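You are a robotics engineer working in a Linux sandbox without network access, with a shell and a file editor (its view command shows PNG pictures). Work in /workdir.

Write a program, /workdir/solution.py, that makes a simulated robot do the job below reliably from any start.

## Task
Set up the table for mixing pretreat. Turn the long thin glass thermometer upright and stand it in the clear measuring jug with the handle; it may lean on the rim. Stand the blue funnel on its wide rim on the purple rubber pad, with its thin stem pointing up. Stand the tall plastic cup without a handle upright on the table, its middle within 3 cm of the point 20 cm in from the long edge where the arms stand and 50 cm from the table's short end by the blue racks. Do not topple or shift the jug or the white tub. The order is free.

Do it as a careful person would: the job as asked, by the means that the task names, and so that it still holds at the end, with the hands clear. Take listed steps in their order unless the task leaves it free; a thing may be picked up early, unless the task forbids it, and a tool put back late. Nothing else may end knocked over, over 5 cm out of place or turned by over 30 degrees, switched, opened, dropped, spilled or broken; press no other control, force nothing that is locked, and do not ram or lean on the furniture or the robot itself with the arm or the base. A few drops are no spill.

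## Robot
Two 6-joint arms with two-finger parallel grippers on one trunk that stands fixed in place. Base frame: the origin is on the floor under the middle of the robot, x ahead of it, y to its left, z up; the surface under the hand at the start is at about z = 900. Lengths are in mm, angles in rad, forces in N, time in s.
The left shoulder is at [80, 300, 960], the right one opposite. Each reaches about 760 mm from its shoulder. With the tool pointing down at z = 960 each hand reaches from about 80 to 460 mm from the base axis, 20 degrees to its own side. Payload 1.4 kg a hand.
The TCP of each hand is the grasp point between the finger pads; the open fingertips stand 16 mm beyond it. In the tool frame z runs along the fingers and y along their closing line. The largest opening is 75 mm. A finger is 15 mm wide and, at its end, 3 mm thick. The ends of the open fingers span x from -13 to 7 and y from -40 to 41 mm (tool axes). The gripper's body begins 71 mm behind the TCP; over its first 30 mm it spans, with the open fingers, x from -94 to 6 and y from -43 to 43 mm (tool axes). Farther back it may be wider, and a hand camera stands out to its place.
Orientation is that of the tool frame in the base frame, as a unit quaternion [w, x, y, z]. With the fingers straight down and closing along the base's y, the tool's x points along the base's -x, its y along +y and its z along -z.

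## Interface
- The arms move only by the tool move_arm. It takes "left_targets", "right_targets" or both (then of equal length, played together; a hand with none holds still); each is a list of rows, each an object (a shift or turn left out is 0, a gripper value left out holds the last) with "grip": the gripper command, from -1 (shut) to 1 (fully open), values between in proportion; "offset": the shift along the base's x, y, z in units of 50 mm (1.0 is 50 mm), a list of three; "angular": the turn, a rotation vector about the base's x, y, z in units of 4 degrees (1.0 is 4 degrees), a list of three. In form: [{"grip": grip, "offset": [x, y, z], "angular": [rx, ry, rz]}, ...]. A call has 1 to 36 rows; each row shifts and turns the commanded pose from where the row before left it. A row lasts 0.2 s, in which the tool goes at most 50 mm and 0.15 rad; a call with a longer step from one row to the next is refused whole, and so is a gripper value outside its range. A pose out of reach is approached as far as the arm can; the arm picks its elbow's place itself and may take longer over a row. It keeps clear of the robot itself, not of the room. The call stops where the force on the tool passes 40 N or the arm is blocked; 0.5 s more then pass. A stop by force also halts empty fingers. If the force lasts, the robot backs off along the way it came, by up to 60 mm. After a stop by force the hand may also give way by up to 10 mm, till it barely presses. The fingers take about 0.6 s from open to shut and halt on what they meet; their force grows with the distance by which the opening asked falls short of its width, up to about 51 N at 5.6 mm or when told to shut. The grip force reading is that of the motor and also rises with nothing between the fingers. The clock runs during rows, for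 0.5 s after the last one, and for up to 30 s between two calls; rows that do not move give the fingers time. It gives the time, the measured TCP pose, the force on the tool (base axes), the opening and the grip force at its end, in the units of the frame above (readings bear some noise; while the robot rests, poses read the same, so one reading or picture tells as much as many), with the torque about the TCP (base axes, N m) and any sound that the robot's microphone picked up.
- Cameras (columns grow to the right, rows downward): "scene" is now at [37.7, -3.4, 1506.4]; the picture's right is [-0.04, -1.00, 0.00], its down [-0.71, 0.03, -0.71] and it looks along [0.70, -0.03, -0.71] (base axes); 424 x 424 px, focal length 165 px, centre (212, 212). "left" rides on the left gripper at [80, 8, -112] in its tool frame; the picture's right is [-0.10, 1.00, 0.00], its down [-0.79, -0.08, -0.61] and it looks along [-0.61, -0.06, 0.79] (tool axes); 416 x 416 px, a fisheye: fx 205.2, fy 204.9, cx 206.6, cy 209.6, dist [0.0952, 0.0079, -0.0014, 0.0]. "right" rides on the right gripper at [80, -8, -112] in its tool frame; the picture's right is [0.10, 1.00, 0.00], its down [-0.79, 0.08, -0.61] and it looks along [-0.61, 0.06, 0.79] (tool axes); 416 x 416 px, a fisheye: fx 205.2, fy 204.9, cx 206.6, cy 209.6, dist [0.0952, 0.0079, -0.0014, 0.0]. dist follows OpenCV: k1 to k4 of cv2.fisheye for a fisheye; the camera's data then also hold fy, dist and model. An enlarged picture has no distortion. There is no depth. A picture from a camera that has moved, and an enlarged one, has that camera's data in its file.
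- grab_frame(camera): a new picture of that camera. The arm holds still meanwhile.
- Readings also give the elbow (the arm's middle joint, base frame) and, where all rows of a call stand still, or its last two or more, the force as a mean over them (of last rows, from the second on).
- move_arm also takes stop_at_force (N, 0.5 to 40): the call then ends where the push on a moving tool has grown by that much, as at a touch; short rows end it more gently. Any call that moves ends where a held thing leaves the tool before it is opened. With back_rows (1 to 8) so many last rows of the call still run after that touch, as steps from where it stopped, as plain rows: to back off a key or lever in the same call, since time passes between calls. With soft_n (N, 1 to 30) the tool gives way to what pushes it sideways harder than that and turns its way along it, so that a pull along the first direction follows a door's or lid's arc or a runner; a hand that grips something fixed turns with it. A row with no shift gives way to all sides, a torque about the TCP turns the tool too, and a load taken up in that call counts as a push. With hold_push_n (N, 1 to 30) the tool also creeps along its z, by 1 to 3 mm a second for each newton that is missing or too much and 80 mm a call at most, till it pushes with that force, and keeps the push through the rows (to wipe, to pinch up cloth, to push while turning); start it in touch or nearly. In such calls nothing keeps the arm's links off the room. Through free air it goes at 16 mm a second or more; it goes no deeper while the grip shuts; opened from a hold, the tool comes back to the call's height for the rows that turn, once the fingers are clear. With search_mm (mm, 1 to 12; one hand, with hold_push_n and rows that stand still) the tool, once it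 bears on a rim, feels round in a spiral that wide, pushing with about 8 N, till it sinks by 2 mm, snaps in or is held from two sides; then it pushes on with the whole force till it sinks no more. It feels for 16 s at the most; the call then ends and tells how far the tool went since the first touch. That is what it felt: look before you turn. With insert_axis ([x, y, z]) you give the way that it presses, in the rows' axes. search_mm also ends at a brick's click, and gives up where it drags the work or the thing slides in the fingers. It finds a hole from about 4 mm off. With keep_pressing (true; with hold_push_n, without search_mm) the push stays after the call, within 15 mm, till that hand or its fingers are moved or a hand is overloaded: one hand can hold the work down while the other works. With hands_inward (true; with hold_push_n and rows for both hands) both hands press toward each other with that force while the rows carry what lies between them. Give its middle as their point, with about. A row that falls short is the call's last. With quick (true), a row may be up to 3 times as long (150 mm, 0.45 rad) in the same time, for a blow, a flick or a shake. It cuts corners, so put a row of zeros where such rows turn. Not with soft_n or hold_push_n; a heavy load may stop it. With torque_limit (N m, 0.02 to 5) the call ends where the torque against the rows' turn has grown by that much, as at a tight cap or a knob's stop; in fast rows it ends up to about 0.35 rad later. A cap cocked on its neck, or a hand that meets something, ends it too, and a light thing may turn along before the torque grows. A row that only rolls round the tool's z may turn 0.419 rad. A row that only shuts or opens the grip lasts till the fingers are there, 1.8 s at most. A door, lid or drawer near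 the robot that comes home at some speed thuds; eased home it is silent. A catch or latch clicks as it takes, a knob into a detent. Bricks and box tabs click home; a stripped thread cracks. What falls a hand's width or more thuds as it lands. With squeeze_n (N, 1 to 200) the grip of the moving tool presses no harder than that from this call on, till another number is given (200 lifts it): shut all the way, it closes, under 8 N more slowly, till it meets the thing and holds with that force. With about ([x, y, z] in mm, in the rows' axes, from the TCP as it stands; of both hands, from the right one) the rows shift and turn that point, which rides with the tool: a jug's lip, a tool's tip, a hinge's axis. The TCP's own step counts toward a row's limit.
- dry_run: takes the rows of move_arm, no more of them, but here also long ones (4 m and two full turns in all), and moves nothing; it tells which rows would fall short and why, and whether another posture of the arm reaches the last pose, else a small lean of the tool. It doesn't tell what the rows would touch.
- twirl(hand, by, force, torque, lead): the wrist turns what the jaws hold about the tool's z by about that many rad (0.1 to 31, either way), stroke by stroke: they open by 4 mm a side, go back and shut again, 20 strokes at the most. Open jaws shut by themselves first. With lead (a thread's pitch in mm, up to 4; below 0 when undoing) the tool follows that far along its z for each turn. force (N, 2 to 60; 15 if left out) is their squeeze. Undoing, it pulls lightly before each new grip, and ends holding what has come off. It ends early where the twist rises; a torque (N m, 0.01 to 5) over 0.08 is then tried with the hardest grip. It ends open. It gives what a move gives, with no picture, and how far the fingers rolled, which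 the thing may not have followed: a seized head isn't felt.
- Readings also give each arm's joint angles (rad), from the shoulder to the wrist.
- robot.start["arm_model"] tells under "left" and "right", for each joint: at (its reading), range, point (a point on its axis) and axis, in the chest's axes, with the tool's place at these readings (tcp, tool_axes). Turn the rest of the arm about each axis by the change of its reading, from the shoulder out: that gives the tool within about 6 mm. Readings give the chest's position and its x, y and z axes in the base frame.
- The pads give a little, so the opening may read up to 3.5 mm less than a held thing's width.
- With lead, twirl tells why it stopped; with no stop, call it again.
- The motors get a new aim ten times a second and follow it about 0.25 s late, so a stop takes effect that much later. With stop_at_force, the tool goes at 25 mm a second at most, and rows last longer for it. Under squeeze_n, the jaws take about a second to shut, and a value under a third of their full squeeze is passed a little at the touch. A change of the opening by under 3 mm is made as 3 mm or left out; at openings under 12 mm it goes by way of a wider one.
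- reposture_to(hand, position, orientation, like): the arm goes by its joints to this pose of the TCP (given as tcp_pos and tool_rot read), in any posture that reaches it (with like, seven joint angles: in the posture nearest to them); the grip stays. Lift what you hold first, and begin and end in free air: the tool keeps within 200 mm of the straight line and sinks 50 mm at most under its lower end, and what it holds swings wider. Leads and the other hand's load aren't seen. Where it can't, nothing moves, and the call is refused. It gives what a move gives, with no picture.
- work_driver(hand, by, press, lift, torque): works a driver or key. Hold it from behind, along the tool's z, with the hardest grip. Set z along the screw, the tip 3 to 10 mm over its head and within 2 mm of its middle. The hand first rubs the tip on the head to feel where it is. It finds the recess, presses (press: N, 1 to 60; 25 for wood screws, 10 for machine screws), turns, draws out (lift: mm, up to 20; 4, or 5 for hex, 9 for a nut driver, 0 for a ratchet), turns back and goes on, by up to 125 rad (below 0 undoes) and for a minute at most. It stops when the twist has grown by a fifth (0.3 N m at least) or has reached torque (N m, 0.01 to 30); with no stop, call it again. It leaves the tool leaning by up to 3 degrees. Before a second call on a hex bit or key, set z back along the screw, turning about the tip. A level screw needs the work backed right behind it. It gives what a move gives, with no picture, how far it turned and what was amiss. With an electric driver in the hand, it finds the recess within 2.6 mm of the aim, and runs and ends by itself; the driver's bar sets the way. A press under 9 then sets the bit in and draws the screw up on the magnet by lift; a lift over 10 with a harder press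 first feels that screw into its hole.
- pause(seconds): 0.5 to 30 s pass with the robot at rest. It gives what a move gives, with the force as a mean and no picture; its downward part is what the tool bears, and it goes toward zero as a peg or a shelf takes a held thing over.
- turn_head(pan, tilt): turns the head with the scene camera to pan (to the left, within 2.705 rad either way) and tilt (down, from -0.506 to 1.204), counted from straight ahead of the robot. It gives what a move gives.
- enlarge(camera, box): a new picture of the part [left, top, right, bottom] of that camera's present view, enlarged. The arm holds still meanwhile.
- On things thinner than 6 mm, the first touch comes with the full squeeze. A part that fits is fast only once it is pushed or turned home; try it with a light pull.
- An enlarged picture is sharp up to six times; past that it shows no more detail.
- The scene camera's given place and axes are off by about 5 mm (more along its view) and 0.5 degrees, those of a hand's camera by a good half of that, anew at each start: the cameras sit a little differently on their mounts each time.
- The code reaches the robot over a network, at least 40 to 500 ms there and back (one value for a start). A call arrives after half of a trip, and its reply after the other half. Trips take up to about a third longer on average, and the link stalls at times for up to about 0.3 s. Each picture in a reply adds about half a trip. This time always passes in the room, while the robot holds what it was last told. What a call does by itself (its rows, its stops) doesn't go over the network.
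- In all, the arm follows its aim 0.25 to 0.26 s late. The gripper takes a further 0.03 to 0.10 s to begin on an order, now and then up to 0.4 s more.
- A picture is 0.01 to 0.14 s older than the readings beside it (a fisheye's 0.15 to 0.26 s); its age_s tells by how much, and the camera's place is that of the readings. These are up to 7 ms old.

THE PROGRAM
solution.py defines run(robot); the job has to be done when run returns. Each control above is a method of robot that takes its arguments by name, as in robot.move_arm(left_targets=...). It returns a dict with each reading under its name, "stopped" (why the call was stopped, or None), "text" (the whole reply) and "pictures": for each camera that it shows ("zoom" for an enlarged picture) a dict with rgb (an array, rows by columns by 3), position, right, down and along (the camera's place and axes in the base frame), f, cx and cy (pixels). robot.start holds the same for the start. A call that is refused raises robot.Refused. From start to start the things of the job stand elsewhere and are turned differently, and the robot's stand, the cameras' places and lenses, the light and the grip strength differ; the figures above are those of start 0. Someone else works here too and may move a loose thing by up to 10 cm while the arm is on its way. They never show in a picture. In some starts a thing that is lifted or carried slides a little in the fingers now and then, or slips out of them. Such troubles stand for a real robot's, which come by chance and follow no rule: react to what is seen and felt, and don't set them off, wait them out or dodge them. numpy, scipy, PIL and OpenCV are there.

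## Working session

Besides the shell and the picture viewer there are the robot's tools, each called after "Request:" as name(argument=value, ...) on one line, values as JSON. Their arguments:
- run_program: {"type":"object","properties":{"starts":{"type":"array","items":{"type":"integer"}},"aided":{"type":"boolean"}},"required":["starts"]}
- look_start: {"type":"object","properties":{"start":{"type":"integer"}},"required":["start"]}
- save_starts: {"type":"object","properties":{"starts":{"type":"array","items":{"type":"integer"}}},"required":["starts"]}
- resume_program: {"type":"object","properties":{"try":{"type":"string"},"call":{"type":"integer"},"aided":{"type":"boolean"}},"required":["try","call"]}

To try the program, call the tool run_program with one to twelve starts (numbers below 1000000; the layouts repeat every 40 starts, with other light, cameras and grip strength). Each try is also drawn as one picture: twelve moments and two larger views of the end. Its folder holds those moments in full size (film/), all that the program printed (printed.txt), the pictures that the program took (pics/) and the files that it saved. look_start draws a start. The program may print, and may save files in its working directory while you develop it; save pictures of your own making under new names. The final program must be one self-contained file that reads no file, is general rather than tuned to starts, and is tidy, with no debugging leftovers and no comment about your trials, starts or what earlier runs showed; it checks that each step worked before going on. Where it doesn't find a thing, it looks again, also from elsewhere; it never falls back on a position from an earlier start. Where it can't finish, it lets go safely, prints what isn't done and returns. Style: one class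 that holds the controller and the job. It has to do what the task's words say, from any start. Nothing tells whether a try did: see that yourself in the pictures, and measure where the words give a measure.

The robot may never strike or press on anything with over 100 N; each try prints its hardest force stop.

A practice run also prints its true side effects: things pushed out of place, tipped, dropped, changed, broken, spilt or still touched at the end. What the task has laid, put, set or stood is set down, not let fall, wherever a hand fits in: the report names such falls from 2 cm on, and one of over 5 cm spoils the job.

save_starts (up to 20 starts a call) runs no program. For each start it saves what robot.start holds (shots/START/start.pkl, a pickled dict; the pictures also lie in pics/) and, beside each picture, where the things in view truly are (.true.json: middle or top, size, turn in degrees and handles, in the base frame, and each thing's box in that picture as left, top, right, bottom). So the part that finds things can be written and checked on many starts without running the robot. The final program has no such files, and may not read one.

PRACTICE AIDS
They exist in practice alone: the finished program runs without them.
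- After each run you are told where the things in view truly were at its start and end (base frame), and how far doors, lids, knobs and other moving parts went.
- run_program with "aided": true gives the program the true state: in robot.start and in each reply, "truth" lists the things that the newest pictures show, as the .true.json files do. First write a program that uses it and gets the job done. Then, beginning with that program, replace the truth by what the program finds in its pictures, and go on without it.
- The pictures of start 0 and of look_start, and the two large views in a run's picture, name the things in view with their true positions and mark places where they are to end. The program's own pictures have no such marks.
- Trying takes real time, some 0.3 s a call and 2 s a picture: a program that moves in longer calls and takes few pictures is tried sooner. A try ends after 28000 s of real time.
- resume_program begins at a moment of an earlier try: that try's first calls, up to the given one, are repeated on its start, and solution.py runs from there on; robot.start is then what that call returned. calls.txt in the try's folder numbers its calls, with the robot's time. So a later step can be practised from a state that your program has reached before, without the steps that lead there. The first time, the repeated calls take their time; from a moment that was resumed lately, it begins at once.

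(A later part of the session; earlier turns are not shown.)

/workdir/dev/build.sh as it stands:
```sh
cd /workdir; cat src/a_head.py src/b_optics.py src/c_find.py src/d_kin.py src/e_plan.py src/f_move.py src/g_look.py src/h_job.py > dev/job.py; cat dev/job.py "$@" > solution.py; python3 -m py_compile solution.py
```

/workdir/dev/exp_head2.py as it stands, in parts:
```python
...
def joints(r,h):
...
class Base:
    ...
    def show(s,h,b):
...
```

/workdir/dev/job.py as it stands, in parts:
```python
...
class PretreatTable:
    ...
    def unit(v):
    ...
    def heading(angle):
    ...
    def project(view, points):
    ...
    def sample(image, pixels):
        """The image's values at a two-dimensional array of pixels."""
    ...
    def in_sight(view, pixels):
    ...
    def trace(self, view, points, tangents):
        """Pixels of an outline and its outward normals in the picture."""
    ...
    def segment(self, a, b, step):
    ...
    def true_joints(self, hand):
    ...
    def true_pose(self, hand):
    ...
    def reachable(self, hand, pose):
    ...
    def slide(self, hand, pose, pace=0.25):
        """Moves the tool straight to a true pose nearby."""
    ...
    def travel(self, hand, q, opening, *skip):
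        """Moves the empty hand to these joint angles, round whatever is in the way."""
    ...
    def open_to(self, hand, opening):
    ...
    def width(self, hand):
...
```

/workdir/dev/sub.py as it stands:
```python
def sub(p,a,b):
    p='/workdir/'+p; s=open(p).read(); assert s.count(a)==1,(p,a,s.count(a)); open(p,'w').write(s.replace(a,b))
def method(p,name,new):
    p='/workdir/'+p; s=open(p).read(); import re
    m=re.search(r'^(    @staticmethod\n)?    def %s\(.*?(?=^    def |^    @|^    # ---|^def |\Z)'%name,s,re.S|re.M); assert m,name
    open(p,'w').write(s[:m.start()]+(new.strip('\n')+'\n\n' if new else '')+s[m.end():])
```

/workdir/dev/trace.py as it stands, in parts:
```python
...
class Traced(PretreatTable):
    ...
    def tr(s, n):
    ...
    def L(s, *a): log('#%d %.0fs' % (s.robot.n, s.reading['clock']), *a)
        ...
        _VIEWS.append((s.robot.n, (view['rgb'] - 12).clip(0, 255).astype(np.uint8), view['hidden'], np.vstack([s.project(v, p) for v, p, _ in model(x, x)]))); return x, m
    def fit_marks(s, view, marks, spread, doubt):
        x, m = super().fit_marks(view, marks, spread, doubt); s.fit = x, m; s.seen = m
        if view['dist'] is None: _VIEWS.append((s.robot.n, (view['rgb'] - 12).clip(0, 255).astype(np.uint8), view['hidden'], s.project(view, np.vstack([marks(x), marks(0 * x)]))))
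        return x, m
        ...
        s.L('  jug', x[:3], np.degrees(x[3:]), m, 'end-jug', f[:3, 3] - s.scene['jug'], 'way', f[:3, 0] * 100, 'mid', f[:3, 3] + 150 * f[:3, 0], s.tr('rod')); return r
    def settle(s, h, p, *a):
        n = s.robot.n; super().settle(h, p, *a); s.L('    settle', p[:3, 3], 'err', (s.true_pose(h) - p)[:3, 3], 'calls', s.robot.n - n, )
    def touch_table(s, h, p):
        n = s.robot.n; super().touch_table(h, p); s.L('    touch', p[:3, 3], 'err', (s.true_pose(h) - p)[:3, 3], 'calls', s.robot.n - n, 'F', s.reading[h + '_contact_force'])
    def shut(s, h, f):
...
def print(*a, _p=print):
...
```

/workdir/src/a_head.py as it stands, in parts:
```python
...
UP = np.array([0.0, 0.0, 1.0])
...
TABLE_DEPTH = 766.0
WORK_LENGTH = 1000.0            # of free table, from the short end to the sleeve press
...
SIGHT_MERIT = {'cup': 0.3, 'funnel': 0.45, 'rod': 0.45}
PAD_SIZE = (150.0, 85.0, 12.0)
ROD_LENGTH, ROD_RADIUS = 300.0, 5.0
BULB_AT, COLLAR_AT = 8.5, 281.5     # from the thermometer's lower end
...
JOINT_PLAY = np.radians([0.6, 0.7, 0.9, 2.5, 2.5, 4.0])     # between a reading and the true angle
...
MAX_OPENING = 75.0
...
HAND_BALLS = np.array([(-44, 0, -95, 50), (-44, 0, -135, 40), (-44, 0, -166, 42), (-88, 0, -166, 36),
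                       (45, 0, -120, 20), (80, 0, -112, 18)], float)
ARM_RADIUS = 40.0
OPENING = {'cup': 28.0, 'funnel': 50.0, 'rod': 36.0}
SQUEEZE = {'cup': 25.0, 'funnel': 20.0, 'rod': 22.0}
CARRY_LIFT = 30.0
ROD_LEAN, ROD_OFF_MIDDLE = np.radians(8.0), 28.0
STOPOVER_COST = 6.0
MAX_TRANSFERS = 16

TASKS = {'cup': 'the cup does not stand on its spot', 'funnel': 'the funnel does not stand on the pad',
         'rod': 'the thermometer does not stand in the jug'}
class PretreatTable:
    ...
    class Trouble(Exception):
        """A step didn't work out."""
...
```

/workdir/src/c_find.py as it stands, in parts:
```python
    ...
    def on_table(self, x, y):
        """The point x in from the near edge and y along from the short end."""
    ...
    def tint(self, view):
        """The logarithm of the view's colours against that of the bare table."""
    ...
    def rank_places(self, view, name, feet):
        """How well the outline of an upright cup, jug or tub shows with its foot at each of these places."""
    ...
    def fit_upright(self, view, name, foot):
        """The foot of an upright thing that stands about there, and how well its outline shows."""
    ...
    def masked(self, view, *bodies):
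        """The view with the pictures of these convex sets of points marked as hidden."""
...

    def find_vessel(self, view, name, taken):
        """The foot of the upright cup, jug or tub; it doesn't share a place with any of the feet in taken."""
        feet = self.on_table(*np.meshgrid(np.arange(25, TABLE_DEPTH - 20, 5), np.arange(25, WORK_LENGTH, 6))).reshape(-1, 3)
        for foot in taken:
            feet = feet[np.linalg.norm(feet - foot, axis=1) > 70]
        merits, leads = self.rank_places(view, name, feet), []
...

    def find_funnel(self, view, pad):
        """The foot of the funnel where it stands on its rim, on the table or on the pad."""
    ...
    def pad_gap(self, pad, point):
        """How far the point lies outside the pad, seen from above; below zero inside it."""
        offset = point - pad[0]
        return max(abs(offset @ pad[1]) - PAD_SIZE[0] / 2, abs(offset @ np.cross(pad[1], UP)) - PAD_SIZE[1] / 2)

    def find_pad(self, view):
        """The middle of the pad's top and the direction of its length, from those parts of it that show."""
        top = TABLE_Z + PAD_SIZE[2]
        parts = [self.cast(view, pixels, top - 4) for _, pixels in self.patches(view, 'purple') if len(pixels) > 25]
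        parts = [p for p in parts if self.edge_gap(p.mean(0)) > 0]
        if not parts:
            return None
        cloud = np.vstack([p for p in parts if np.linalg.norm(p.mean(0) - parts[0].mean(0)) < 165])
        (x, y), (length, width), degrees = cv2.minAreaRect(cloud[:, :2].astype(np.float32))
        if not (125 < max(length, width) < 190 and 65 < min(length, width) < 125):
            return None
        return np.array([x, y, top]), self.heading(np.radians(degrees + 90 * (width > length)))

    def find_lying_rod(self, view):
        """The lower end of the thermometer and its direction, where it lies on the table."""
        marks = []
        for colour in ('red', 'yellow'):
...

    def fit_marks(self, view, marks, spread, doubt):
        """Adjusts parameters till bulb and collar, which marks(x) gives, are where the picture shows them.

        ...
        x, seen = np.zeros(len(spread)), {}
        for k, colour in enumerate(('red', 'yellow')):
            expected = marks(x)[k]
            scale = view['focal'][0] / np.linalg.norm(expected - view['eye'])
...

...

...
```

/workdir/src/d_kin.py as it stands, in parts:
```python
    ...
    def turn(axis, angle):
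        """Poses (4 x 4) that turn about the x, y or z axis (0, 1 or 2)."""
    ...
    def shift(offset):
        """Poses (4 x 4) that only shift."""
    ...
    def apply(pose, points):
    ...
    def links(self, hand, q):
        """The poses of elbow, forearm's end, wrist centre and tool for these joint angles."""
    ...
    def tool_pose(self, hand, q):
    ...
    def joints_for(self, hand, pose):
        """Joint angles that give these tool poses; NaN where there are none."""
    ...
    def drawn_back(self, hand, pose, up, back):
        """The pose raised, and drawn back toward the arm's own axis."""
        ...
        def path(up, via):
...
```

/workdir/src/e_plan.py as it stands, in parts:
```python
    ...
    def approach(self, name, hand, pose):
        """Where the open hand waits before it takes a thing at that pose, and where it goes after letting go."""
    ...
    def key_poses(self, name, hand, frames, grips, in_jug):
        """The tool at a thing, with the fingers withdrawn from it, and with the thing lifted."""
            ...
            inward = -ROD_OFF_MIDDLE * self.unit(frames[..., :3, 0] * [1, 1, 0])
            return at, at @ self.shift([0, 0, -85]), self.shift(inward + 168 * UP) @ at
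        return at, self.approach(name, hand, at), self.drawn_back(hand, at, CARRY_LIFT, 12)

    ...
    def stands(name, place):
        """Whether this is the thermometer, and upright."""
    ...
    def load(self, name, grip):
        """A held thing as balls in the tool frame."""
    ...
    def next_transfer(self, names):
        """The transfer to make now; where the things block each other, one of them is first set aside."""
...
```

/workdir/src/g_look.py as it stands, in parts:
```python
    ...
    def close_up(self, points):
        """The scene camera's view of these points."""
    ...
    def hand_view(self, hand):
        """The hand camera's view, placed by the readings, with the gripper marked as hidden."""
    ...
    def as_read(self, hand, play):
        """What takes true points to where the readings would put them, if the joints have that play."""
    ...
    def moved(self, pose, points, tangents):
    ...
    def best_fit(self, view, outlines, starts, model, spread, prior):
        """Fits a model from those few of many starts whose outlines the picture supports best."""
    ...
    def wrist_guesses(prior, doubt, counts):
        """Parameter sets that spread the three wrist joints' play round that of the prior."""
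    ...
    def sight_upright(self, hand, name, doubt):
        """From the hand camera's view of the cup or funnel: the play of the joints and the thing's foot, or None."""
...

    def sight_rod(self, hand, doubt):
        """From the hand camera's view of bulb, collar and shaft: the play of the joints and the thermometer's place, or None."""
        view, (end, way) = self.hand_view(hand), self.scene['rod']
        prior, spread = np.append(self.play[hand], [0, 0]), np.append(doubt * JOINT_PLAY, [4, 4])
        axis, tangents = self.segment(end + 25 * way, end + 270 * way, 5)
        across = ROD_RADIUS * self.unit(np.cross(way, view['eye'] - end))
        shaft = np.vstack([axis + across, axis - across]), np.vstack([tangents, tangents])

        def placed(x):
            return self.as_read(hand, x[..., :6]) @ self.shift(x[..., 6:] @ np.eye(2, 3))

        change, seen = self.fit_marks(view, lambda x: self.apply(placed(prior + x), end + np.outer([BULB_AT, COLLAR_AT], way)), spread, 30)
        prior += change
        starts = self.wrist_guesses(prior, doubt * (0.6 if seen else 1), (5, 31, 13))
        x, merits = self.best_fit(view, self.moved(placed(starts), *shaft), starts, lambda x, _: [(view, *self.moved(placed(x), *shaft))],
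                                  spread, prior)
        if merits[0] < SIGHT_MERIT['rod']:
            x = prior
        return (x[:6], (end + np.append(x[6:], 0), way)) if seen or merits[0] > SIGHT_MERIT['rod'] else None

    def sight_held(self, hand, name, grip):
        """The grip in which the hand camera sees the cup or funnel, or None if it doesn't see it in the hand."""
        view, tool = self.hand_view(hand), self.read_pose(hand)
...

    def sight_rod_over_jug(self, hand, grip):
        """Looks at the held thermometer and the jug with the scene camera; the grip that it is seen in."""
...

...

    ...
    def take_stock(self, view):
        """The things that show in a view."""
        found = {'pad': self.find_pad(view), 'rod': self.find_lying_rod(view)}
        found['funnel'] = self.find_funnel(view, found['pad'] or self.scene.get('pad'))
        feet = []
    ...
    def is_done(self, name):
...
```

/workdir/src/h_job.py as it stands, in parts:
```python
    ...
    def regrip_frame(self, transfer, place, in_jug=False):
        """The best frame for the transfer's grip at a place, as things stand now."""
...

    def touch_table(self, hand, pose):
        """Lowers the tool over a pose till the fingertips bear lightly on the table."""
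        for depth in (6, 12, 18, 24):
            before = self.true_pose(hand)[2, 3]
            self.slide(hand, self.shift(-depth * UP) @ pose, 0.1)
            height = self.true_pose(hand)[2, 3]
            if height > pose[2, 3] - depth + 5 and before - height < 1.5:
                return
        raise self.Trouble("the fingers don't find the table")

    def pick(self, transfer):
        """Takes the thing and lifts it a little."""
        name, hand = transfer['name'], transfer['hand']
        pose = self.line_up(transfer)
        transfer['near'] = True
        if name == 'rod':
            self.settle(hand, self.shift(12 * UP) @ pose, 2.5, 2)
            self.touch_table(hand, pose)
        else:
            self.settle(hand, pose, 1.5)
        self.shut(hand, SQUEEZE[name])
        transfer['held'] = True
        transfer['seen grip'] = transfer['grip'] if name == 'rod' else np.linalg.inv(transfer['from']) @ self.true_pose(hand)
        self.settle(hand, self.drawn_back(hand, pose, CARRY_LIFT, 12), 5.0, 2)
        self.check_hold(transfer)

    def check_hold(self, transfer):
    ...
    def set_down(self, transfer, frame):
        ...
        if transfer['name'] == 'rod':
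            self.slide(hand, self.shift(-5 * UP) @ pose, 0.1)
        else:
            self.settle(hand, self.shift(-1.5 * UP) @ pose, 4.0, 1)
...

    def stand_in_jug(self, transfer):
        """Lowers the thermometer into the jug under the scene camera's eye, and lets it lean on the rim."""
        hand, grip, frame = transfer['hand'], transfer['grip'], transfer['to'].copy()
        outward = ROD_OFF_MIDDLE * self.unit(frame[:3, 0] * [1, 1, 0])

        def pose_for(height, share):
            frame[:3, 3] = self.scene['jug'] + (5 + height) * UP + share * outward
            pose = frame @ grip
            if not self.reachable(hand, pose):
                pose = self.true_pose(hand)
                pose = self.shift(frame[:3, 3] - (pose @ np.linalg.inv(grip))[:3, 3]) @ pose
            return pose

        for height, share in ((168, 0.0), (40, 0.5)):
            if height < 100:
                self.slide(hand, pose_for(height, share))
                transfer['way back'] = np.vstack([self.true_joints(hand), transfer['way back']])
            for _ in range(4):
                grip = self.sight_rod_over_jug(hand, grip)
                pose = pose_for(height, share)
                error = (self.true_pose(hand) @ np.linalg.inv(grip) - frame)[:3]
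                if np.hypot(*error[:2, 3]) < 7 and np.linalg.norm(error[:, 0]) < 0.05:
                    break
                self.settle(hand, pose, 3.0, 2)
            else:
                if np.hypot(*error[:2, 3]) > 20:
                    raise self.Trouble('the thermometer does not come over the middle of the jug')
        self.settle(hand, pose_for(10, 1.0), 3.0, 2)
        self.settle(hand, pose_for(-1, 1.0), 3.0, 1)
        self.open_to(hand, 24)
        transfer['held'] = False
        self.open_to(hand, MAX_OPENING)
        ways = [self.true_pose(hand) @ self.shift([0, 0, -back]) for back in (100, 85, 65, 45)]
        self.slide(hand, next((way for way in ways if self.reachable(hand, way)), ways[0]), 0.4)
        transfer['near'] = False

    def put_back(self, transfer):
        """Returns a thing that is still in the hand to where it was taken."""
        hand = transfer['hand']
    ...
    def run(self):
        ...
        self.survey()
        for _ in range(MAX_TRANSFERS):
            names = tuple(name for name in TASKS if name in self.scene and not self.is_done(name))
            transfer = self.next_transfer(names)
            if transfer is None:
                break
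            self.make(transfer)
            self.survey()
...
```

View /workdir/m.png

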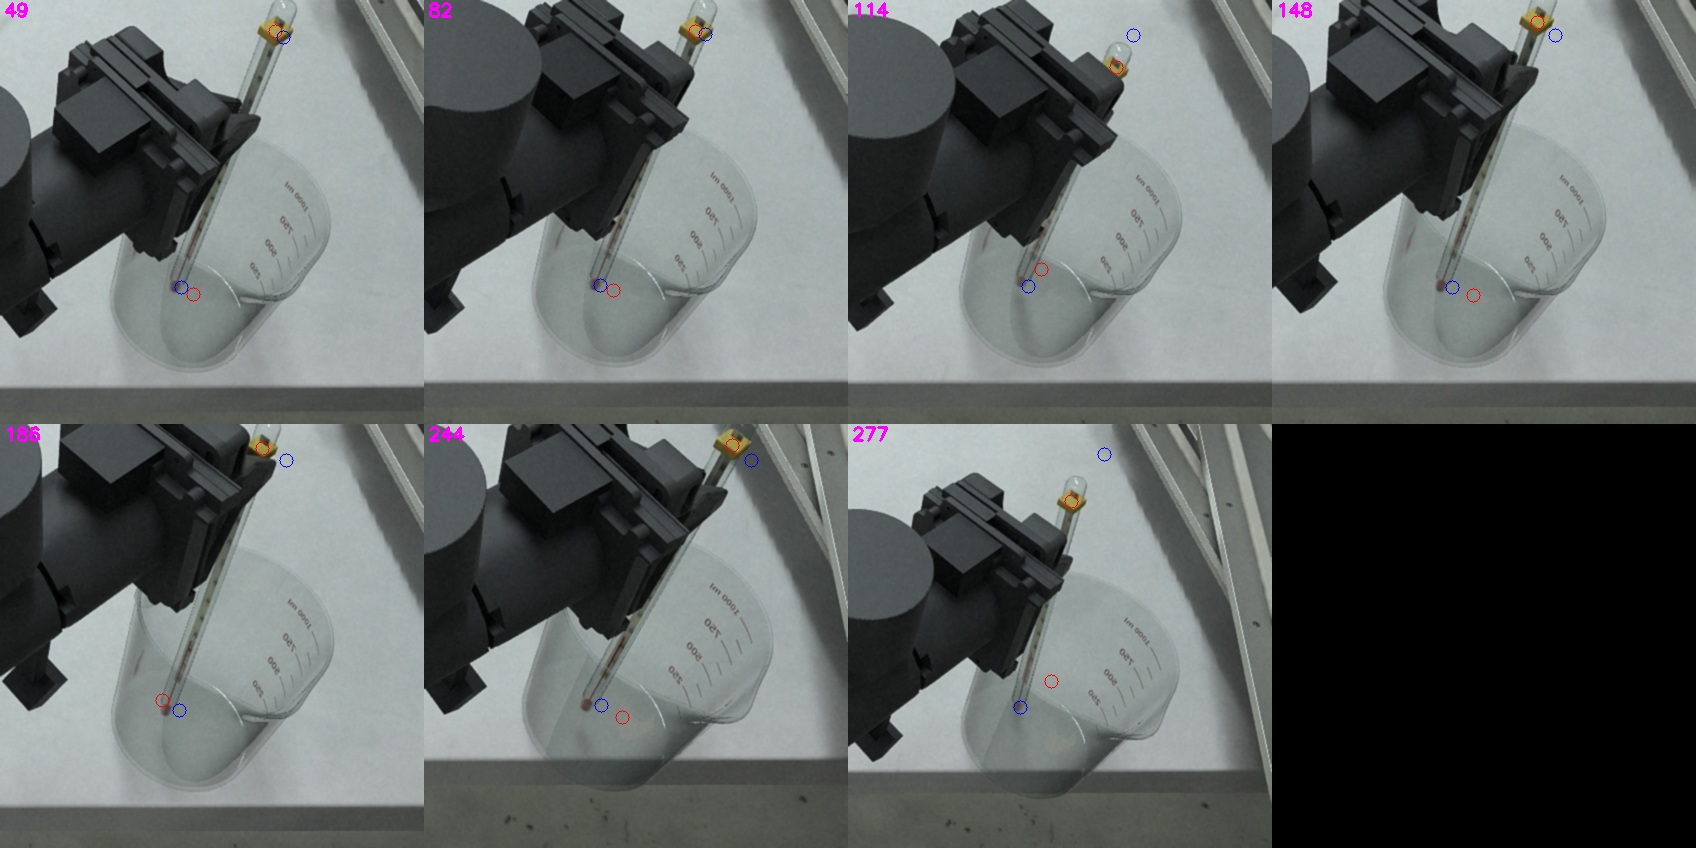

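```bash
cd /workdir && grep -E "SURVEY" runs/016_start3/log.txt | sed "s/'pad.*'jug'/jug/; s/'tub.*//" | tr '\n' ' '; echo; grep -n -E "MAKE|touch|jug \[|PRINT" runs/016_start3/log.txt | sed -n '22,36p' | cut -c1-200
cat > dev/t21.py <<'E'
import sys,glob,pickle,numpy as np
np.set_printoptions(precision=0,suppress=True,linewidth=200)
for f in sys.argv[1:]:
    print(f)
    for n,h,q0,qa,q1,F,w in pickle.load(open(f+'/joints.pkl','rb')):
        print(n,h[0],'q',np.degrees(q1[1:4]),'moved',1000*(q1-q0),'lag',1000*(qa-q1))
E
python3 dev/t21.py runs/016_start4 | head -48
```

```text
#9 14s SURVEY {jug: [362, -219, 900],  #31 56s SURVEY {jug: [362, -219, 900],  #60 129s SURVEY {jug: [362, -219, 900],  #95 207s SURVEY {jug: [362, -219, 900],  #127 286s SURVEY {jug: [362, -219, 900],  #161 368s SURVEY {jug: [362, -219, 900],  #199 456s SURVEY {jug: [362, -219, 900],  #226 528s SURVEY {jug: [331, -255, 900],  #257 608s SURVEY {jug: [331, -255, 900],  #290 692s SURVEY {jug: [331, -255, 900],  #317 767s SURVEY {jug: [331, -255, 900],  #344 843s SURVEY {jug: [331, -255, 900],  #375 922s SURVEY {jug: [331, -255, 900],  #406 998s SURVEY {jug: [331, -255, 900],  #433 1073s SURVEY {jug: [331, -255, 900],  #460 1148s SURVEY {jug: [331, -255, 900],  #489 1225s SURVEY {jug: [331, -255, 900],  
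81:#161 368s MAKE rod left cost 1.1 tilt 90 [255.    0.   11.5] to [ 362.  -219.4  900.     0.     0.     1. ]
86:#170 392s     touch [452.7 119.8 916.5] err [-3.6  0.3 25. ] calls 1 F [1.5, 0.6, 14.2]
89:#175 410s   jug [-2.2 -0.2  0.9] [6.5 1.8] ['red'] end-jug [-22.8  22.5 160.8] way [ -0.6   0.8 100. ] mid [ 338.3 -195.8 1210.8] TRUE [355.0, -211.0, 1174.0] y150.0 t93 z[1024.0, 1324.0]
91:#178 414s   jug [-27.   -5.3   2.6] [-3.3 -3.1] ['red', 'yellow'] end-jug [ 15.8  -8.1 146. ] way [-17.1  11.4  97.9] mid [ 352.1 -210.3 1192.8] TRUE [365.0, -220.0, 1181.0] y142.0 t99 z[1032.0, 13
93:#181 417s   jug [ 0.4 -3.9 -2.1] [-0.9 -0.4] ['red', 'yellow'] end-jug [  2.   -8.  174.7] way [-11.4  10.9  98.7] mid [ 346.8 -211.  1222.8] TRUE [360.0, -221.0, 1212.0] y125.0 t97 z[1063.0, 1362.
95:#184 420s   jug [ 0.3 -1.1 -0.6] [-0.1 -0.2] ['red', 'yellow'] end-jug [  0.2   0.7 173.5] way [-10.1   9.5  99. ] mid [ 347.1 -204.5 1222.1] TRUE [361.0, -214.0, 1211.0] y122.0 t96 z[1061.0, 1361.
96:PRINT Moving the rod: the thermometer's bulb doesn't show over the jug
101:#199 456s MAKE rod left cost 1.9 tilt 82 [205.    1.6  11.4] to [ 362.  -219.4  900.     0.     0.     1. ]
106:#208 479s     touch [441.3  72.5 916.4] err [-5.8 -1.3 28.1] calls 1 F [-0.5, 0.6, 17.0]
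109:PRINT Moving the rod: the jug is not where it was
114:#226 528s MAKE rod left cost 2.1 tilt 82 [230.    1.6  11.4] to [ 330.5 -254.7  900.     0.     0.     1. ]
119:#235 550s     touch [450.4  97.  916.4] err [-5.  -0.4 29.2] calls 1 F [-0.6, 0.9, 17.6]
122:#240 568s   jug [-30.2  -2.4   5.6] [ 2.3 -2.4] ['red', 'yellow'] end-jug [ -0.2  15.7 138.6] way [-10.3   3.8  99.4] mid [ 314.9 -233.3 1187.7] TRUE [328.0, -246.0, 1175.0] y172.0 t92 z[1025.0, 1
124:#242 570s   jug [-1.9 -1.9 -0.4] [-0.4  0. ] ['red', 'yellow'] end-jug [ -2.3  -0.5 170.2] way [-10.    9.7  99. ] mid [ 313.1 -240.8 1218.8] TRUE [326.0, -255.0, 1208.0] y127.0 t94 z[1058.0, 1358
125:PRINT Moving the rod: the thermometer's bulb doesn't show over the jug
runs/016_start4
1 l q [-17.  68.  57.] moved [1213. -391. -336. -527.  -17.   -3.] lag [11. -3.  5. -5.  9. -3.]
3 r q [-17.  68.  57.] moved [-572. -326. -393. -536.    5.  633.] lag [-15.  -6.   4.   2. -13.   3.]
11 r q [32. 62. 79.] moved [1738.  861. -115.  379.  -59. 1250.] lag [ -1.  20. -30.  20.   1.   2.]
13 r q [43. 52. 75.] moved [   5.  190. -171.  -68.    8.   70.] lag [ 4.  2.  8. -4.  3.  2.]
14 r q [43. 53. 75.] moved [ 4.  0. 23.  5. -1.  0.] lag [  3. -13.  -2.   2.   6.   4.]
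15 r q [43. 52. 75.] moved [  0.  -5. -25.  -2.   5.   7.] lag [  3. -14.  10.  -7.   5.  -1.]
17 r q [44. 56. 70.] moved [  2.  31.  68. -91.  -2.   0.] lag [ 2. 18. -4.  2.  1. -0.]
18 r q [43. 59. 67.] moved [  0. -16.  55. -50.  -2.   0.] lag [  2.  29.  18. -22.   4.  -0.]
19 r q [43. 60. 66.] moved [  0. -14.  26. -21.  -3.   0.] lag [  2.  45.  15. -24.   7.  -0.]
21 r q [42. 58. 71.] moved [ -2. -19. -45.  78.   0.   0.] lag [  4. -12. -22.  15.   5.   5.]
22 r q [41. 56. 72.] moved [  2.  -8. -20.  14.   5.   7.] lag [  5.  -8. -18.  11.   4.   2.]
23 r q [-33. 109.   7.] moved [ -567. -1302.   924. -1136.   140. -1166.] lag [ -3.  -6.   9. -16.   3.   4.]
25 r q [-44. 140. -12.] moved [-112. -191.  530. -326. -105.   29.] lag [ -6.  -6.   7. -18.  -9.  11.]
27 r q [-48. 148. -17.] moved [-80. -64. 145. -93. -82.   7.] lag [ -4.  -1.   7. -18.  -4.   6.]
28 r q [-48. 150. -20.] moved [ -2.   1.  40. -52.   0.   4.] lag [-2.  8. 11. -7. -4.  2.]
31 r q [-79. 153.   9.] moved [-162. -555.   42.  503. -166.   14.] lag [-12.  -9.   6.   6.  -7.   2.]
32 r q [-17.  69.  54.] moved [ -833.  1091. -1456.   790.   258.  -147.] lag [ -8.   7. -16.  14.  -2.  -5.]
38 l q [41. 36. 45.] moved [-1145.  1021.  -555.  -213.   239.   242.] lag [-3.  4. -6.  4.  3.  5.]
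40 l q [52. 27. 44.] moved [ -13.  194. -163.  -19.    0.   34.] lag [ -2.   9. -40.  23.  -1.   7.]
41 l q [53. 23. 46.] moved [  0.   7. -71.  38.   2.   5.] lag [-3.  4. -3.  3. -3.  8.]
42 l q [52. 28. 44.] moved [ -1. -16.  87. -40.  -2.   5.] lag [ -3.   3. -44.  14.  -4.   5.]
44 l q [53. 22. 46.] moved [  3.  23. -98.  32.   4.   0.] lag [ 1. -1. 18. -9.  5.  7.]
46 l q [51. 36. 35.] moved [   0.  -37.  232. -194.    5.    3.] lag [ -3. -21.  22. -22.  -7.   3.]
47 l q [50. 38. 33.] moved [ -2. -17.  37. -32.  -7.   2.] lag [ -3. -17.   0.  -6.  -6.   4.]
48 l q [50. 37. 33.] moved [ -1.   0. -10.  11.  -2.   2.] lag [ -2.  12. -17.  10.  -4.   2.]
49 l q [50. 37. 34.] moved [ 0.  0. -7.  2.  5.  0.] lag [ -2.  15. -22.  13.  -1.   2.]
51 l q [50. 29. 41.] moved [   1.  -12. -129.  134.    0.    0.] lag [ 1. -7. 11. -5. -2. -1.]
53 l q [14. 87. 19.] moved [-750. -630. 1012. -377. -186. -117.] lag [ -0. -21.  13. -14.  -8.  -6.]
55 l q [17. 85. 21.] moved [ 14.  59. -47.  28.  24. -19.] lag [  5.   7. -12.   8.   6.  -4.]
56 l q [17. 84. 22.] moved [  7.   3. -16.  11.  10.  -2.] lag [ 3.  4. -3. -1.  1. -5.]
57 l q [17. 87. 19.] moved [ -4.  -3.  52. -53.  -5.  -2.] lag [ 1. -7. 10. -7. -1.  0.]
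59 l q [15. 82. 25.] moved [  0. -33. -84. 124.   0.   0.] lag [  3. -12. -17.  14.   3.   2.]
60 l q [-18.  69.  55.] moved [1887. -567. -234.  516.  -73. -104.] lag [ 7. -3. -7.  8.  1. -4.]
66 l q [32. 70.  9.] moved [-1545.   861.    21.  -804.    21.     5.] lag [ -2.   8.   0. -16.   1.   2.]
68 l q [41. 61.  8.] moved [   0.  169. -154.  -13.   -1.  -14.] lag [-2. 11. -3. -7. -8. -3.]
70 l q [54. 43. 13.] moved [   0.  225. -314.   88.   -4.   -5.] lag [-2. 10. -3.  6. -6. -0.]
71 l q [54. 43. 13.] moved [ 0.  3.  2.  1. -5.  0.] lag [-2.  9.  7.  5. -6. -0.]
73 l q [52. 42. 18.] moved [  0. -48. -24.  86.   4.   0.] lag [ -2. -29.  15. -15.  -1.  -2.]
74 l q [50. 44. 17.] moved [  0. -34.  38. -28.   0.  -2.] lag [ -2. -16.  -3.  -7.  -3.  -2.]
76 l q [  1. 113.  -2.] moved [ 184. -860. 1204. -332.   14.    5.] lag [  3. -10.   3.  -9.  -4.   1.]
78 l q [  6. 112.  -4.] moved [  0.  85. -20. -21.  -4.   0.] lag [  2.  11. -18.  -8.  -4.   0.]
79 l q [  6. 111.  -3.] moved [  1.   4. -20.   2.  -2.   0.] lag [  3.   9. -10. -13.  -5.   0.]
80 l q [  6. 113.  -6.] moved [  0.   7.  39. -44.   2.   0.] lag [  1.  11.   9. -12.  -4.   0.]
82 l q [ -3. 116.  -1.] moved [   2. -161.   65.   96.    2.    0.] lag [  2. -12.  17.  -2.   2.   2.]
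83 l q [-18.  68.  57.] moved [1358. -263. -843. 1002.  -30.   -5.] lag [ 5. -1.  1. -0. -1. -6.]
```

```bash
cd /workdir && python3 - <<'E'
import sys; sys.path.insert(0,'dev')
from sub import *
sub('src/a_head.py',"STOPOVER_COST = 6.0\nMAX_TRANSFERS = 16","OVER_JUG = 185.0                # of the thermometer's lower end, from the jug's floor\nSTOPOVER_COST = 6.0\nMAX_TRANSFERS = 7               # of one thing")
sub('src/e_plan.py',"self.shift(inward + 168 * UP)","self.shift(inward + OVER_JUG * UP)")
method('src/c_find.py','patches','''
    def excess(self, view, colour):
        """By how much each pixel is of that colour; below zero where it isn't."""
        red, green, blue = np.moveaxis(self.tint(view), -1, 0)
        redness = np.minimum(red - green, red - blue) - 0.5 * np.abs(green - blue)
        return {'red': redness - 0.25, 'pale red': redness - 0.09, 'yellow': np.minimum(red - blue, green - blue) - 0.27,
                'blue': np.minimum(blue - red - 0.35, blue - green - 0.2), 'white': np.minimum(red, green) + 0.45,
                'purple': np.minimum(np.minimum(red, blue) - green - 0.08, -0.6 - green)}[colour]

    def patches(self, view, colour):
        """Patches of a colour as (strength, pixels), the strongest first."""
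        excess = self.excess(view, colour)
        count, labels, stats, _ = cv2.connectedComponentsWithStats(((excess > 0) & ~view['hidden']).astype(np.uint8))
        strengths = np.bincount(labels.ravel(), np.maximum(excess, 0).ravel(), count)
        order = [k for k in np.argsort(-strengths) if k > 0 and stats[k, cv2.CC_STAT_AREA] >= 3]
        return [(strengths[k], np.argwhere(labels == k)[:, ::-1] + 0.5) for k in order[:60]]
''')
method('src/c_find.py','find_pad','''
    def find_pad(self, view):
        """The middle of the pad's top and the direction of its length: where it covers most purple and least bare table."""
        step = 2.5
        spots = self.on_table(*np.meshgrid(np.arange(0, TABLE_DEPTH, step), np.arange(0, WORK_LENGTH, step))) + PAD_SIZE[2] * UP
        pixels = self.project(view, spots - 4 * UP)
        purple, white = ((self.sample(self.excess(view, colour), pixels) > 0) & self.in_sight(view, pixels) for colour in ('purple', 'white'))
        votes = cv2.morphologyEx(purple.astype(np.float32), cv2.MORPH_OPEN, np.ones((2, 2))) - white
        around = spots[:73, :73] - spots[36, 36]
        best = 1200 / step ** 2, None
        for way in self.heading(np.radians(np.arange(0.0, 180.0, 4.0))):
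            cover = cv2.filter2D(votes, -1, (self.pad_gap((0, way), around) < 2).astype(np.float32), borderType=cv2.BORDER_CONSTANT)
            if cover.max() > best[0]:
                best = cover.max(), (spots[cover > 0.98 * cover.max()].mean(0), way)
        return best[1]
''')
sub('src/c_find.py',"return max(abs(offset @ pad[1]) - PAD_SIZE[0] / 2, abs(offset @ np.cross(pad[1], UP)) - PAD_SIZE[1] / 2)","return np.maximum(abs(offset @ pad[1]) - PAD_SIZE[0] / 2, abs(offset @ np.cross(pad[1], UP)) - PAD_SIZE[1] / 2)")
sub('src/c_find.py',"def fit_marks(self, view, marks, spread, doubt):","def fit_marks(self, view, marks, spread, doubt, bulb='red'):")
sub('src/c_find.py',"enumerate(('red', 'yellow')):\n            expected","enumerate((bulb, 'yellow')):\n            expected")
sub('src/c_find.py',"def find_vessel(self, view, name, taken):","def find_vessel(self, view, name, taken, near=None):")
sub('src/c_find.py',"""        for foot in taken:
""","""        if near is not None:
            feet = feet[np.linalg.norm(feet - near, axis=1) < 130]
        for foot in taken:
""")
method('src/g_look.py','sight_rod','''
    def sight_rod(self, hand, doubt):
        """From the hand camera's view of bulb, collar and shaft: the play of the joints and the thermometer's place, or None."""
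        view, (end, way) = self.hand_view(hand), self.scene['rod']
        prior, spread = np.append(self.play[hand], [0, 0, ROD_RADIUS]), np.append(doubt * JOINT_PLAY, [4, 4, 2])
        axis, tangents = (np.vstack([part, part]) for part in self.segment(end + 25 * way, end + 270 * way, 5))
        across = np.outer(np.repeat([1, -1], len(axis) // 2), self.unit(np.cross(way, view['eye'] - end)))

        def placed(x):
            return self.as_read(hand, x[..., :6]) @ self.shift(x[..., 6:8] @ np.eye(2, 3))

        def shaft(x):
            return self.moved(placed(x), axis + x[..., 8, None, None] * across, tangents)

        change, seen = self.fit_marks(view, lambda x: self.apply(placed(prior + x), end + np.outer([BULB_AT, COLLAR_AT], way)), spread, 30)
        prior += change
        starts = self.wrist_guesses(prior, doubt * (0.6 if seen else 1), (5, 31, 13))
        x, (merit,) = self.best_fit(view, shaft(starts), starts, lambda x, _: [(view, *shaft(x))], spread, prior)
        if merit < SIGHT_MERIT['rod']:
            x = prior
        return (x[:6], (end + np.append(x[6:8], 0), way)) if seen or merit > SIGHT_MERIT['rod'] else None
''')
method('src/g_look.py','sight_rod_over_jug','''
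    def without_arm(self, view, hand):
        """The scene camera's view with a hand and its forearm marked as hidden."""
        corners = np.array(list(itertools.product((-0.85, 0.85), repeat=3)))
        elbow, forearm, _, tool = self.links(hand, self.true_joints(hand))
        balls = [centre + radius * corners for centre, radius in zip(self.apply(tool, HAND_BALLS[:, :3]), HAND_BALLS[:, 3])]
        return self.masked(view, np.vstack([link[:3, 3] + ARM_RADIUS * corners for link in (elbow, forearm)]), *balls)

    def sight_jug(self, hand):
        """Makes sure with the scene camera where the jug stands."""
        ring = self.scene['jug'] + 150 * self.heading(np.arange(8) * np.pi / 4)
        view = self.without_arm(self.close_up(np.vstack([ring, ring + 145 * UP])), hand)
        foot = self.fit_upright(view, 'jug', self.scene['jug'])[0]
        if self.rank_places(view, 'jug', foot[None])[0] < 0.45:
            foot = self.find_vessel(view, 'jug', [], self.scene['jug'])
        if foot is None:
            raise self.Trouble('the jug is not where it was')
        self.scene['jug'] = foot

    def sight_held_rod(self, hand, grip, in_jug):
        """The grip in which the scene camera sees the held thermometer, and how many of its two marks show."""
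        tool = self.true_pose(hand)

        def frame(x):
            swing = self.shift(x[:3]) @ self.turn(1, x[3]) @ self.turn(2, x[4])
            return tool @ np.linalg.inv(grip) @ self.shift([grip[0, 3], 0, 0]) @ swing @ self.shift([-grip[0, 3], 0, 0])

        def marks(x):
            return self.apply(frame(x), np.outer([BULB_AT, COLLAR_AT], [1, 0, 0]))

        view = self.close_up(np.vstack([marks(np.zeros(5)) + margin for margin in np.vstack([np.eye(3), -np.eye(3)]) * 45]))
        if in_jug:
            x, seen = self.fit_marks(view, marks, np.array([3, 3, 3, 0.02, 0.02]), 14, 'pale red')
        else:
            x, seen = self.fit_marks(view, marks, np.array([7, 5, 5, 0.1, 0.1]), 55)
        return np.linalg.inv(frame(x)) @ tool, len(seen)
''')
sub('src/g_look.py',"self.find_funnel(view, found['pad'] or self.scene.get('pad'))","self.find_funnel(view, found['pad'] or self.scene.get('pad'))")
method('src/h_job.py','line_up','''
    def locate(self, transfer, doubt):
        """Finds the thing with the hand's camera, and by it where the hand truly is."""
        name, hand = transfer['name'], transfer['hand']
        sight = self.sight_rod(hand, doubt) if name == 'rod' else self.sight_upright(hand, name, doubt)
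        if sight is None:
            raise self.Trouble(f'the {hand} hand does not see the {name} where it was')
        self.play[hand], self.scene[name] = sight
        transfer['from'][:3, 3] = self.scene[name][0] if name == 'rod' else self.scene[name]

    def line_up(self, transfer):
        """Brings the open hand before the thing, guided by its camera; the pose in which to shut it."""
        name, hand, grip = transfer['name'], transfer['hand'], transfer['grip']
        self.play[hand] = np.zeros(6)
        self.open_to(hand, OPENING[name])
        waiting = self.approach(name, hand, transfer['from'] @ grip)
        lookouts = [self.drawn_back(hand, waiting, up, back) for up, back in ((35, 35), (30, 50), (25, 70), (10, 20), (0, 0))]
        self.travel(hand, self.joints_for(hand, next(pose for pose in lookouts if self.reachable(hand, pose))), OPENING[name], name)
        for look in range(5):
            self.locate(transfer, 0.2 if look else 1.0)
            if not all(self.reachable(hand, pose) for pose in self.key_poses(name, hand, transfer['from'], grip, False)):
                transfer['from'] = self.regrip_frame(transfer, self.scene[name])
            waiting = self.approach(name, hand, transfer['from'] @ grip)
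            if look and np.linalg.norm((self.true_pose(hand) - waiting)[:3, 3]) < 6:
                return transfer['from'] @ grip
            self.settle(hand, waiting, 3.0, 2)
        raise self.Trouble(f'the {hand} hand cannot line up with the {name}')
''')
method('src/h_job.py','touch_table','''
    def touch_table(self, hand, pose):
        """Lowers the tool over a pose till the fingertips bear lightly on the table; whether they do."""
        for depth in (6, 12, 18, 24):
            before = self.true_pose(hand)[2, 3]
            self.slide(hand, self.shift(-depth * UP) @ pose, 0.1)
            height = self.true_pose(hand)[2, 3]
            if height > pose[2, 3] - depth + 5 and before - height < 1.5:
                return True
        return False

    def straddle_rod(self, transfer, pose):
        """Sets the fingertips on the table on both sides of the thermometer, and notes where along it they are."""
        hand = transfer['hand']
        self.settle(hand, self.shift(14 * UP) @ pose, 2.5, 2)
        if not self.touch_table(hand, pose):
            raise self.Trouble("the fingers don't find the table")
        height = self.true_pose(hand)[2, 3]
        slopes = (self.tool_pose(hand, self.true_joints(hand) + 0.001 * np.diag(JOINT_PLAY))[:, 2, 3] - height) / 0.001
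        self.play[hand] = self.play[hand] + JOINT_PLAY * slopes * (pose[2, 3] - height) / (slopes @ slopes)
        self.locate(transfer, 0.3)
        along, across, _ = (np.linalg.inv(transfer['from']) @ self.true_pose(hand) - transfer['grip'])[:3, 3]
        if abs(across) > OPENING['rod'] / 2 - ROD_RADIUS:
            raise self.Trouble('the thermometer is not between the fingers')
        transfer['seen grip'] = self.shift([along, 0, 0]) @ transfer['grip']
''')
method('src/h_job.py','pick','''
    def pick(self, transfer):
        """Takes the thing and lifts it a little."""
        name, hand = transfer['name'], transfer['hand']
        pose = self.line_up(transfer)
        transfer['near'] = True
        if name == 'rod':
            self.straddle_rod(transfer, pose)
        else:
            self.settle(hand, pose, 1.5)
            transfer['seen grip'] = np.linalg.inv(transfer['from']) @ self.true_pose(hand)
        self.shut(hand, SQUEEZE[name])
        transfer['held'] = True
        self.settle(hand, self.drawn_back(hand, transfer['from'] @ transfer['grip'], CARRY_LIFT, 12), 5.0, 2)
        self.check_hold(transfer)
''')
sub('src/h_job.py',"            self.slide(hand, self.shift(-5 * UP) @ pose, 0.1)\n","            self.touch_table(hand, pose)\n")
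method('src/h_job.py','stand_in_jug','''
    def stand_in_jug(self, transfer):
        """Lowers the thermometer into the jug under the scene camera's eye, and lets it lean on the rim."""
        hand, frame = transfer['hand'], transfer['to'].copy()
        outward = ROD_OFF_MIDDLE * self.unit(frame[:3, 0] * [1, 1, 0])

        def pose_for(height, share):
            frame[:3, 3] = self.scene['jug'] + (5 + height) * UP + share * outward
            pose = frame @ transfer['seen grip']
            if not self.reachable(hand, pose):
                pose = self.true_pose(hand)
                pose = self.shift(frame[:3, 3] - (pose @ np.linalg.inv(transfer['seen grip']))[:3, 3]) @ pose
            return pose

        self.sight_jug(hand)
        for look in range(5):
            transfer['seen grip'], marks = self.sight_held_rod(hand, transfer['seen grip'], False)
            pose = pose_for(OVER_JUG, 0.0)
            error = (self.true_pose(hand) @ np.linalg.inv(transfer['seen grip']) - frame)[:3]
            if marks and np.hypot(*error[:2, 3]) < 7 + 3 * look and np.linalg.norm(error[:, 0]) < 0.05 + 0.02 * look:
                break
            self.settle(hand, pose, 3.0, 2)
        else:
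            raise self.Trouble('the thermometer does not come over the middle of the jug')
        transfer['way back'] = np.vstack([self.true_joints(hand), transfer['way back']])
        self.slide(hand, pose_for(40, 0.4))
        transfer['seen grip'], marks = self.sight_held_rod(hand, transfer['seen grip'], True)
        if self.width(hand) < 3:
            raise self.Trouble('the thermometer has left the hand')
        share = 1.0 if marks == 2 else 0.7
        self.settle(hand, pose_for(12, share), 3.0, 2)
        self.settle(hand, pose_for(-1, share), 3.0, 1)
        self.open_to(hand, 24)
        transfer['held'] = transfer['near'] = False
        self.open_to(hand, MAX_OPENING)
        ways = [self.true_pose(hand) @ self.shift([0, 0, -back]) for back in (100, 85, 65, 45)]
        self.slide(hand, next((way for way in ways if self.reachable(hand, way)), ways[0]), 0.4)
''')
sub('src/h_job.py',"""        for _ in range(MAX_TRANSFERS):
            names = tuple(name for name in TASKS if name in self.scene and not self.is_done(name))
            transfer = self.next_transfer(names)
            if transfer is None:
                break
""","""        left = dict.fromkeys(TASKS, MAX_TRANSFERS)
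        while True:
            transfer = self.next_transfer(tuple(name for name in TASKS if left[name] and name in self.scene and not self.is_done(name)))
            if transfer is None:
                break
            left[transfer['name']] -= 1
""")
s=open('dev/trace.py').read()
a=s.index("    def sight_rod_over_jug"); b=s.index("    def settle")
s=s[:a]+'''    def sight_jug(s, h):
        a = s.scene['jug']; super().sight_jug(h); s.L('  jug at', s.scene['jug'][:2], s.scene['jug'][:2] - a[:2], s.tr('jug'))
    def sight_held_rod(s, h, g, j):
        r = super().sight_held_rod(h, g, j); x, m = s.fit; f = s.true_pose(h) @ np.linalg.inv(r[0])
        s.L('  rod', x[:3], np.degrees(x[3:]), r[1], 'end-jug', f[:3, 3] - s.scene['jug'], 'way', f[:2, 0] * 100, 'mid', f[:3, 3] + 150 * f[:3, 0], s.tr('rod')[:27]); return r
'''+s[b:]
s=s.replace("spread, doubt):\n        x, m = super().fit_marks(view, marks, spread, doubt)","spread, *a):\n        x, m = super().fit_marks(view, marks, spread, *a)")
s=s.replace("""super().touch_table(h, p); s.L('    touch', p[:3, 3], 'err', (s.true_pose(h) - p)[:3, 3], 'calls', s.robot.n - n, 'F', s.reading[h + '_contact_force'])""","""r = super().touch_table(h, p); s.L('    touch', r, p[:3, 3], 'err', (s.true_pose(h) - p)[:3, 3], 'calls', s.robot.n - n); return r""")
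open('dev/trace.py','w').write(s)
E
sh dev/build.sh dev/trace.py; python3 dev/t10.py | cut -c1-150
```

```text
start0 True [301.9 498.7] pad [-1 -1] fun [2 1] cup [2 1] jug [2 1] tub [3 1] rod [2 1] []
start1 True [391.8 401.3] pad [-8  0] fun [-6  0] cup [-5  2] jug [-7 -2] tub [-3  1] rod [-7  0] []
start11 True [302.5 498.3] pad [ 1 -1] fun [2 3] cup [1 1] jug [2 4] tub [2 2] rod [2 2] []
start15 True [301.4 394.7] pad [-1 -4] fun [ 2 -3] cup [ 1 -3] jug [ 1 -2] tub [ 2 -3] rod [ 2 -2] []
start17 True [351.2 350. ] pad [ 0 -1] fun [2 0] cup [2 1] jug [2 1] tub [2 1] rod [1 0] []
start18 True [298.4 496. ] pad [-3 -5] fun [-1 -2] cup [-1 -2] jug [-2 -1] tub [-1 -1] rod [-2 -2] []
start2 True [297.2 300.5] pad [-4  1] fun [-2  2] cup [-1  3] jug [-2  2] tub [0 3] rod [-1  2] []
start22 True [399.1 297.9] pad [-2 -2] fun [-1  0] cup [-2 -1] jug [-1  1] tub [ 0 -1] rod [0 1] []
start23 True [305.  296.5] pad [ 3 -4] fun [ 5 -4] cup [ 6 -3] jug [ 4 -4] tub [ 6 -3] rod [ 5 -3] []
start26 True [393.  403.7] pad [-8  2] fun [-5  3] cup [-3  5] jug [-2 -1] tub [-2  3] rod [-6  2] []
start28 True [348.8 448.4] pad [-3 -2] fun [1 1] cup [0 1] jug [3 0] tub [2 2] rod [1 0] []
start3 True [301.8 597.6] pad [ 1 -3] fun [3 1] cup [2 1] jug [3 2] tub [3 2] rod [2 1] []
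start37 True [395.  296.5] pad [-6 -4] fun [-4 -4] cup [-2 -3] jug [-6 -5] tub [-2 -4] rod [-4 -3] []
start4 True [298.5 498.4] pad [-3 -2] fun [-1  0] cup [-1  0] jug [-2  0] tub [0 1] rod [-1  0] []
```

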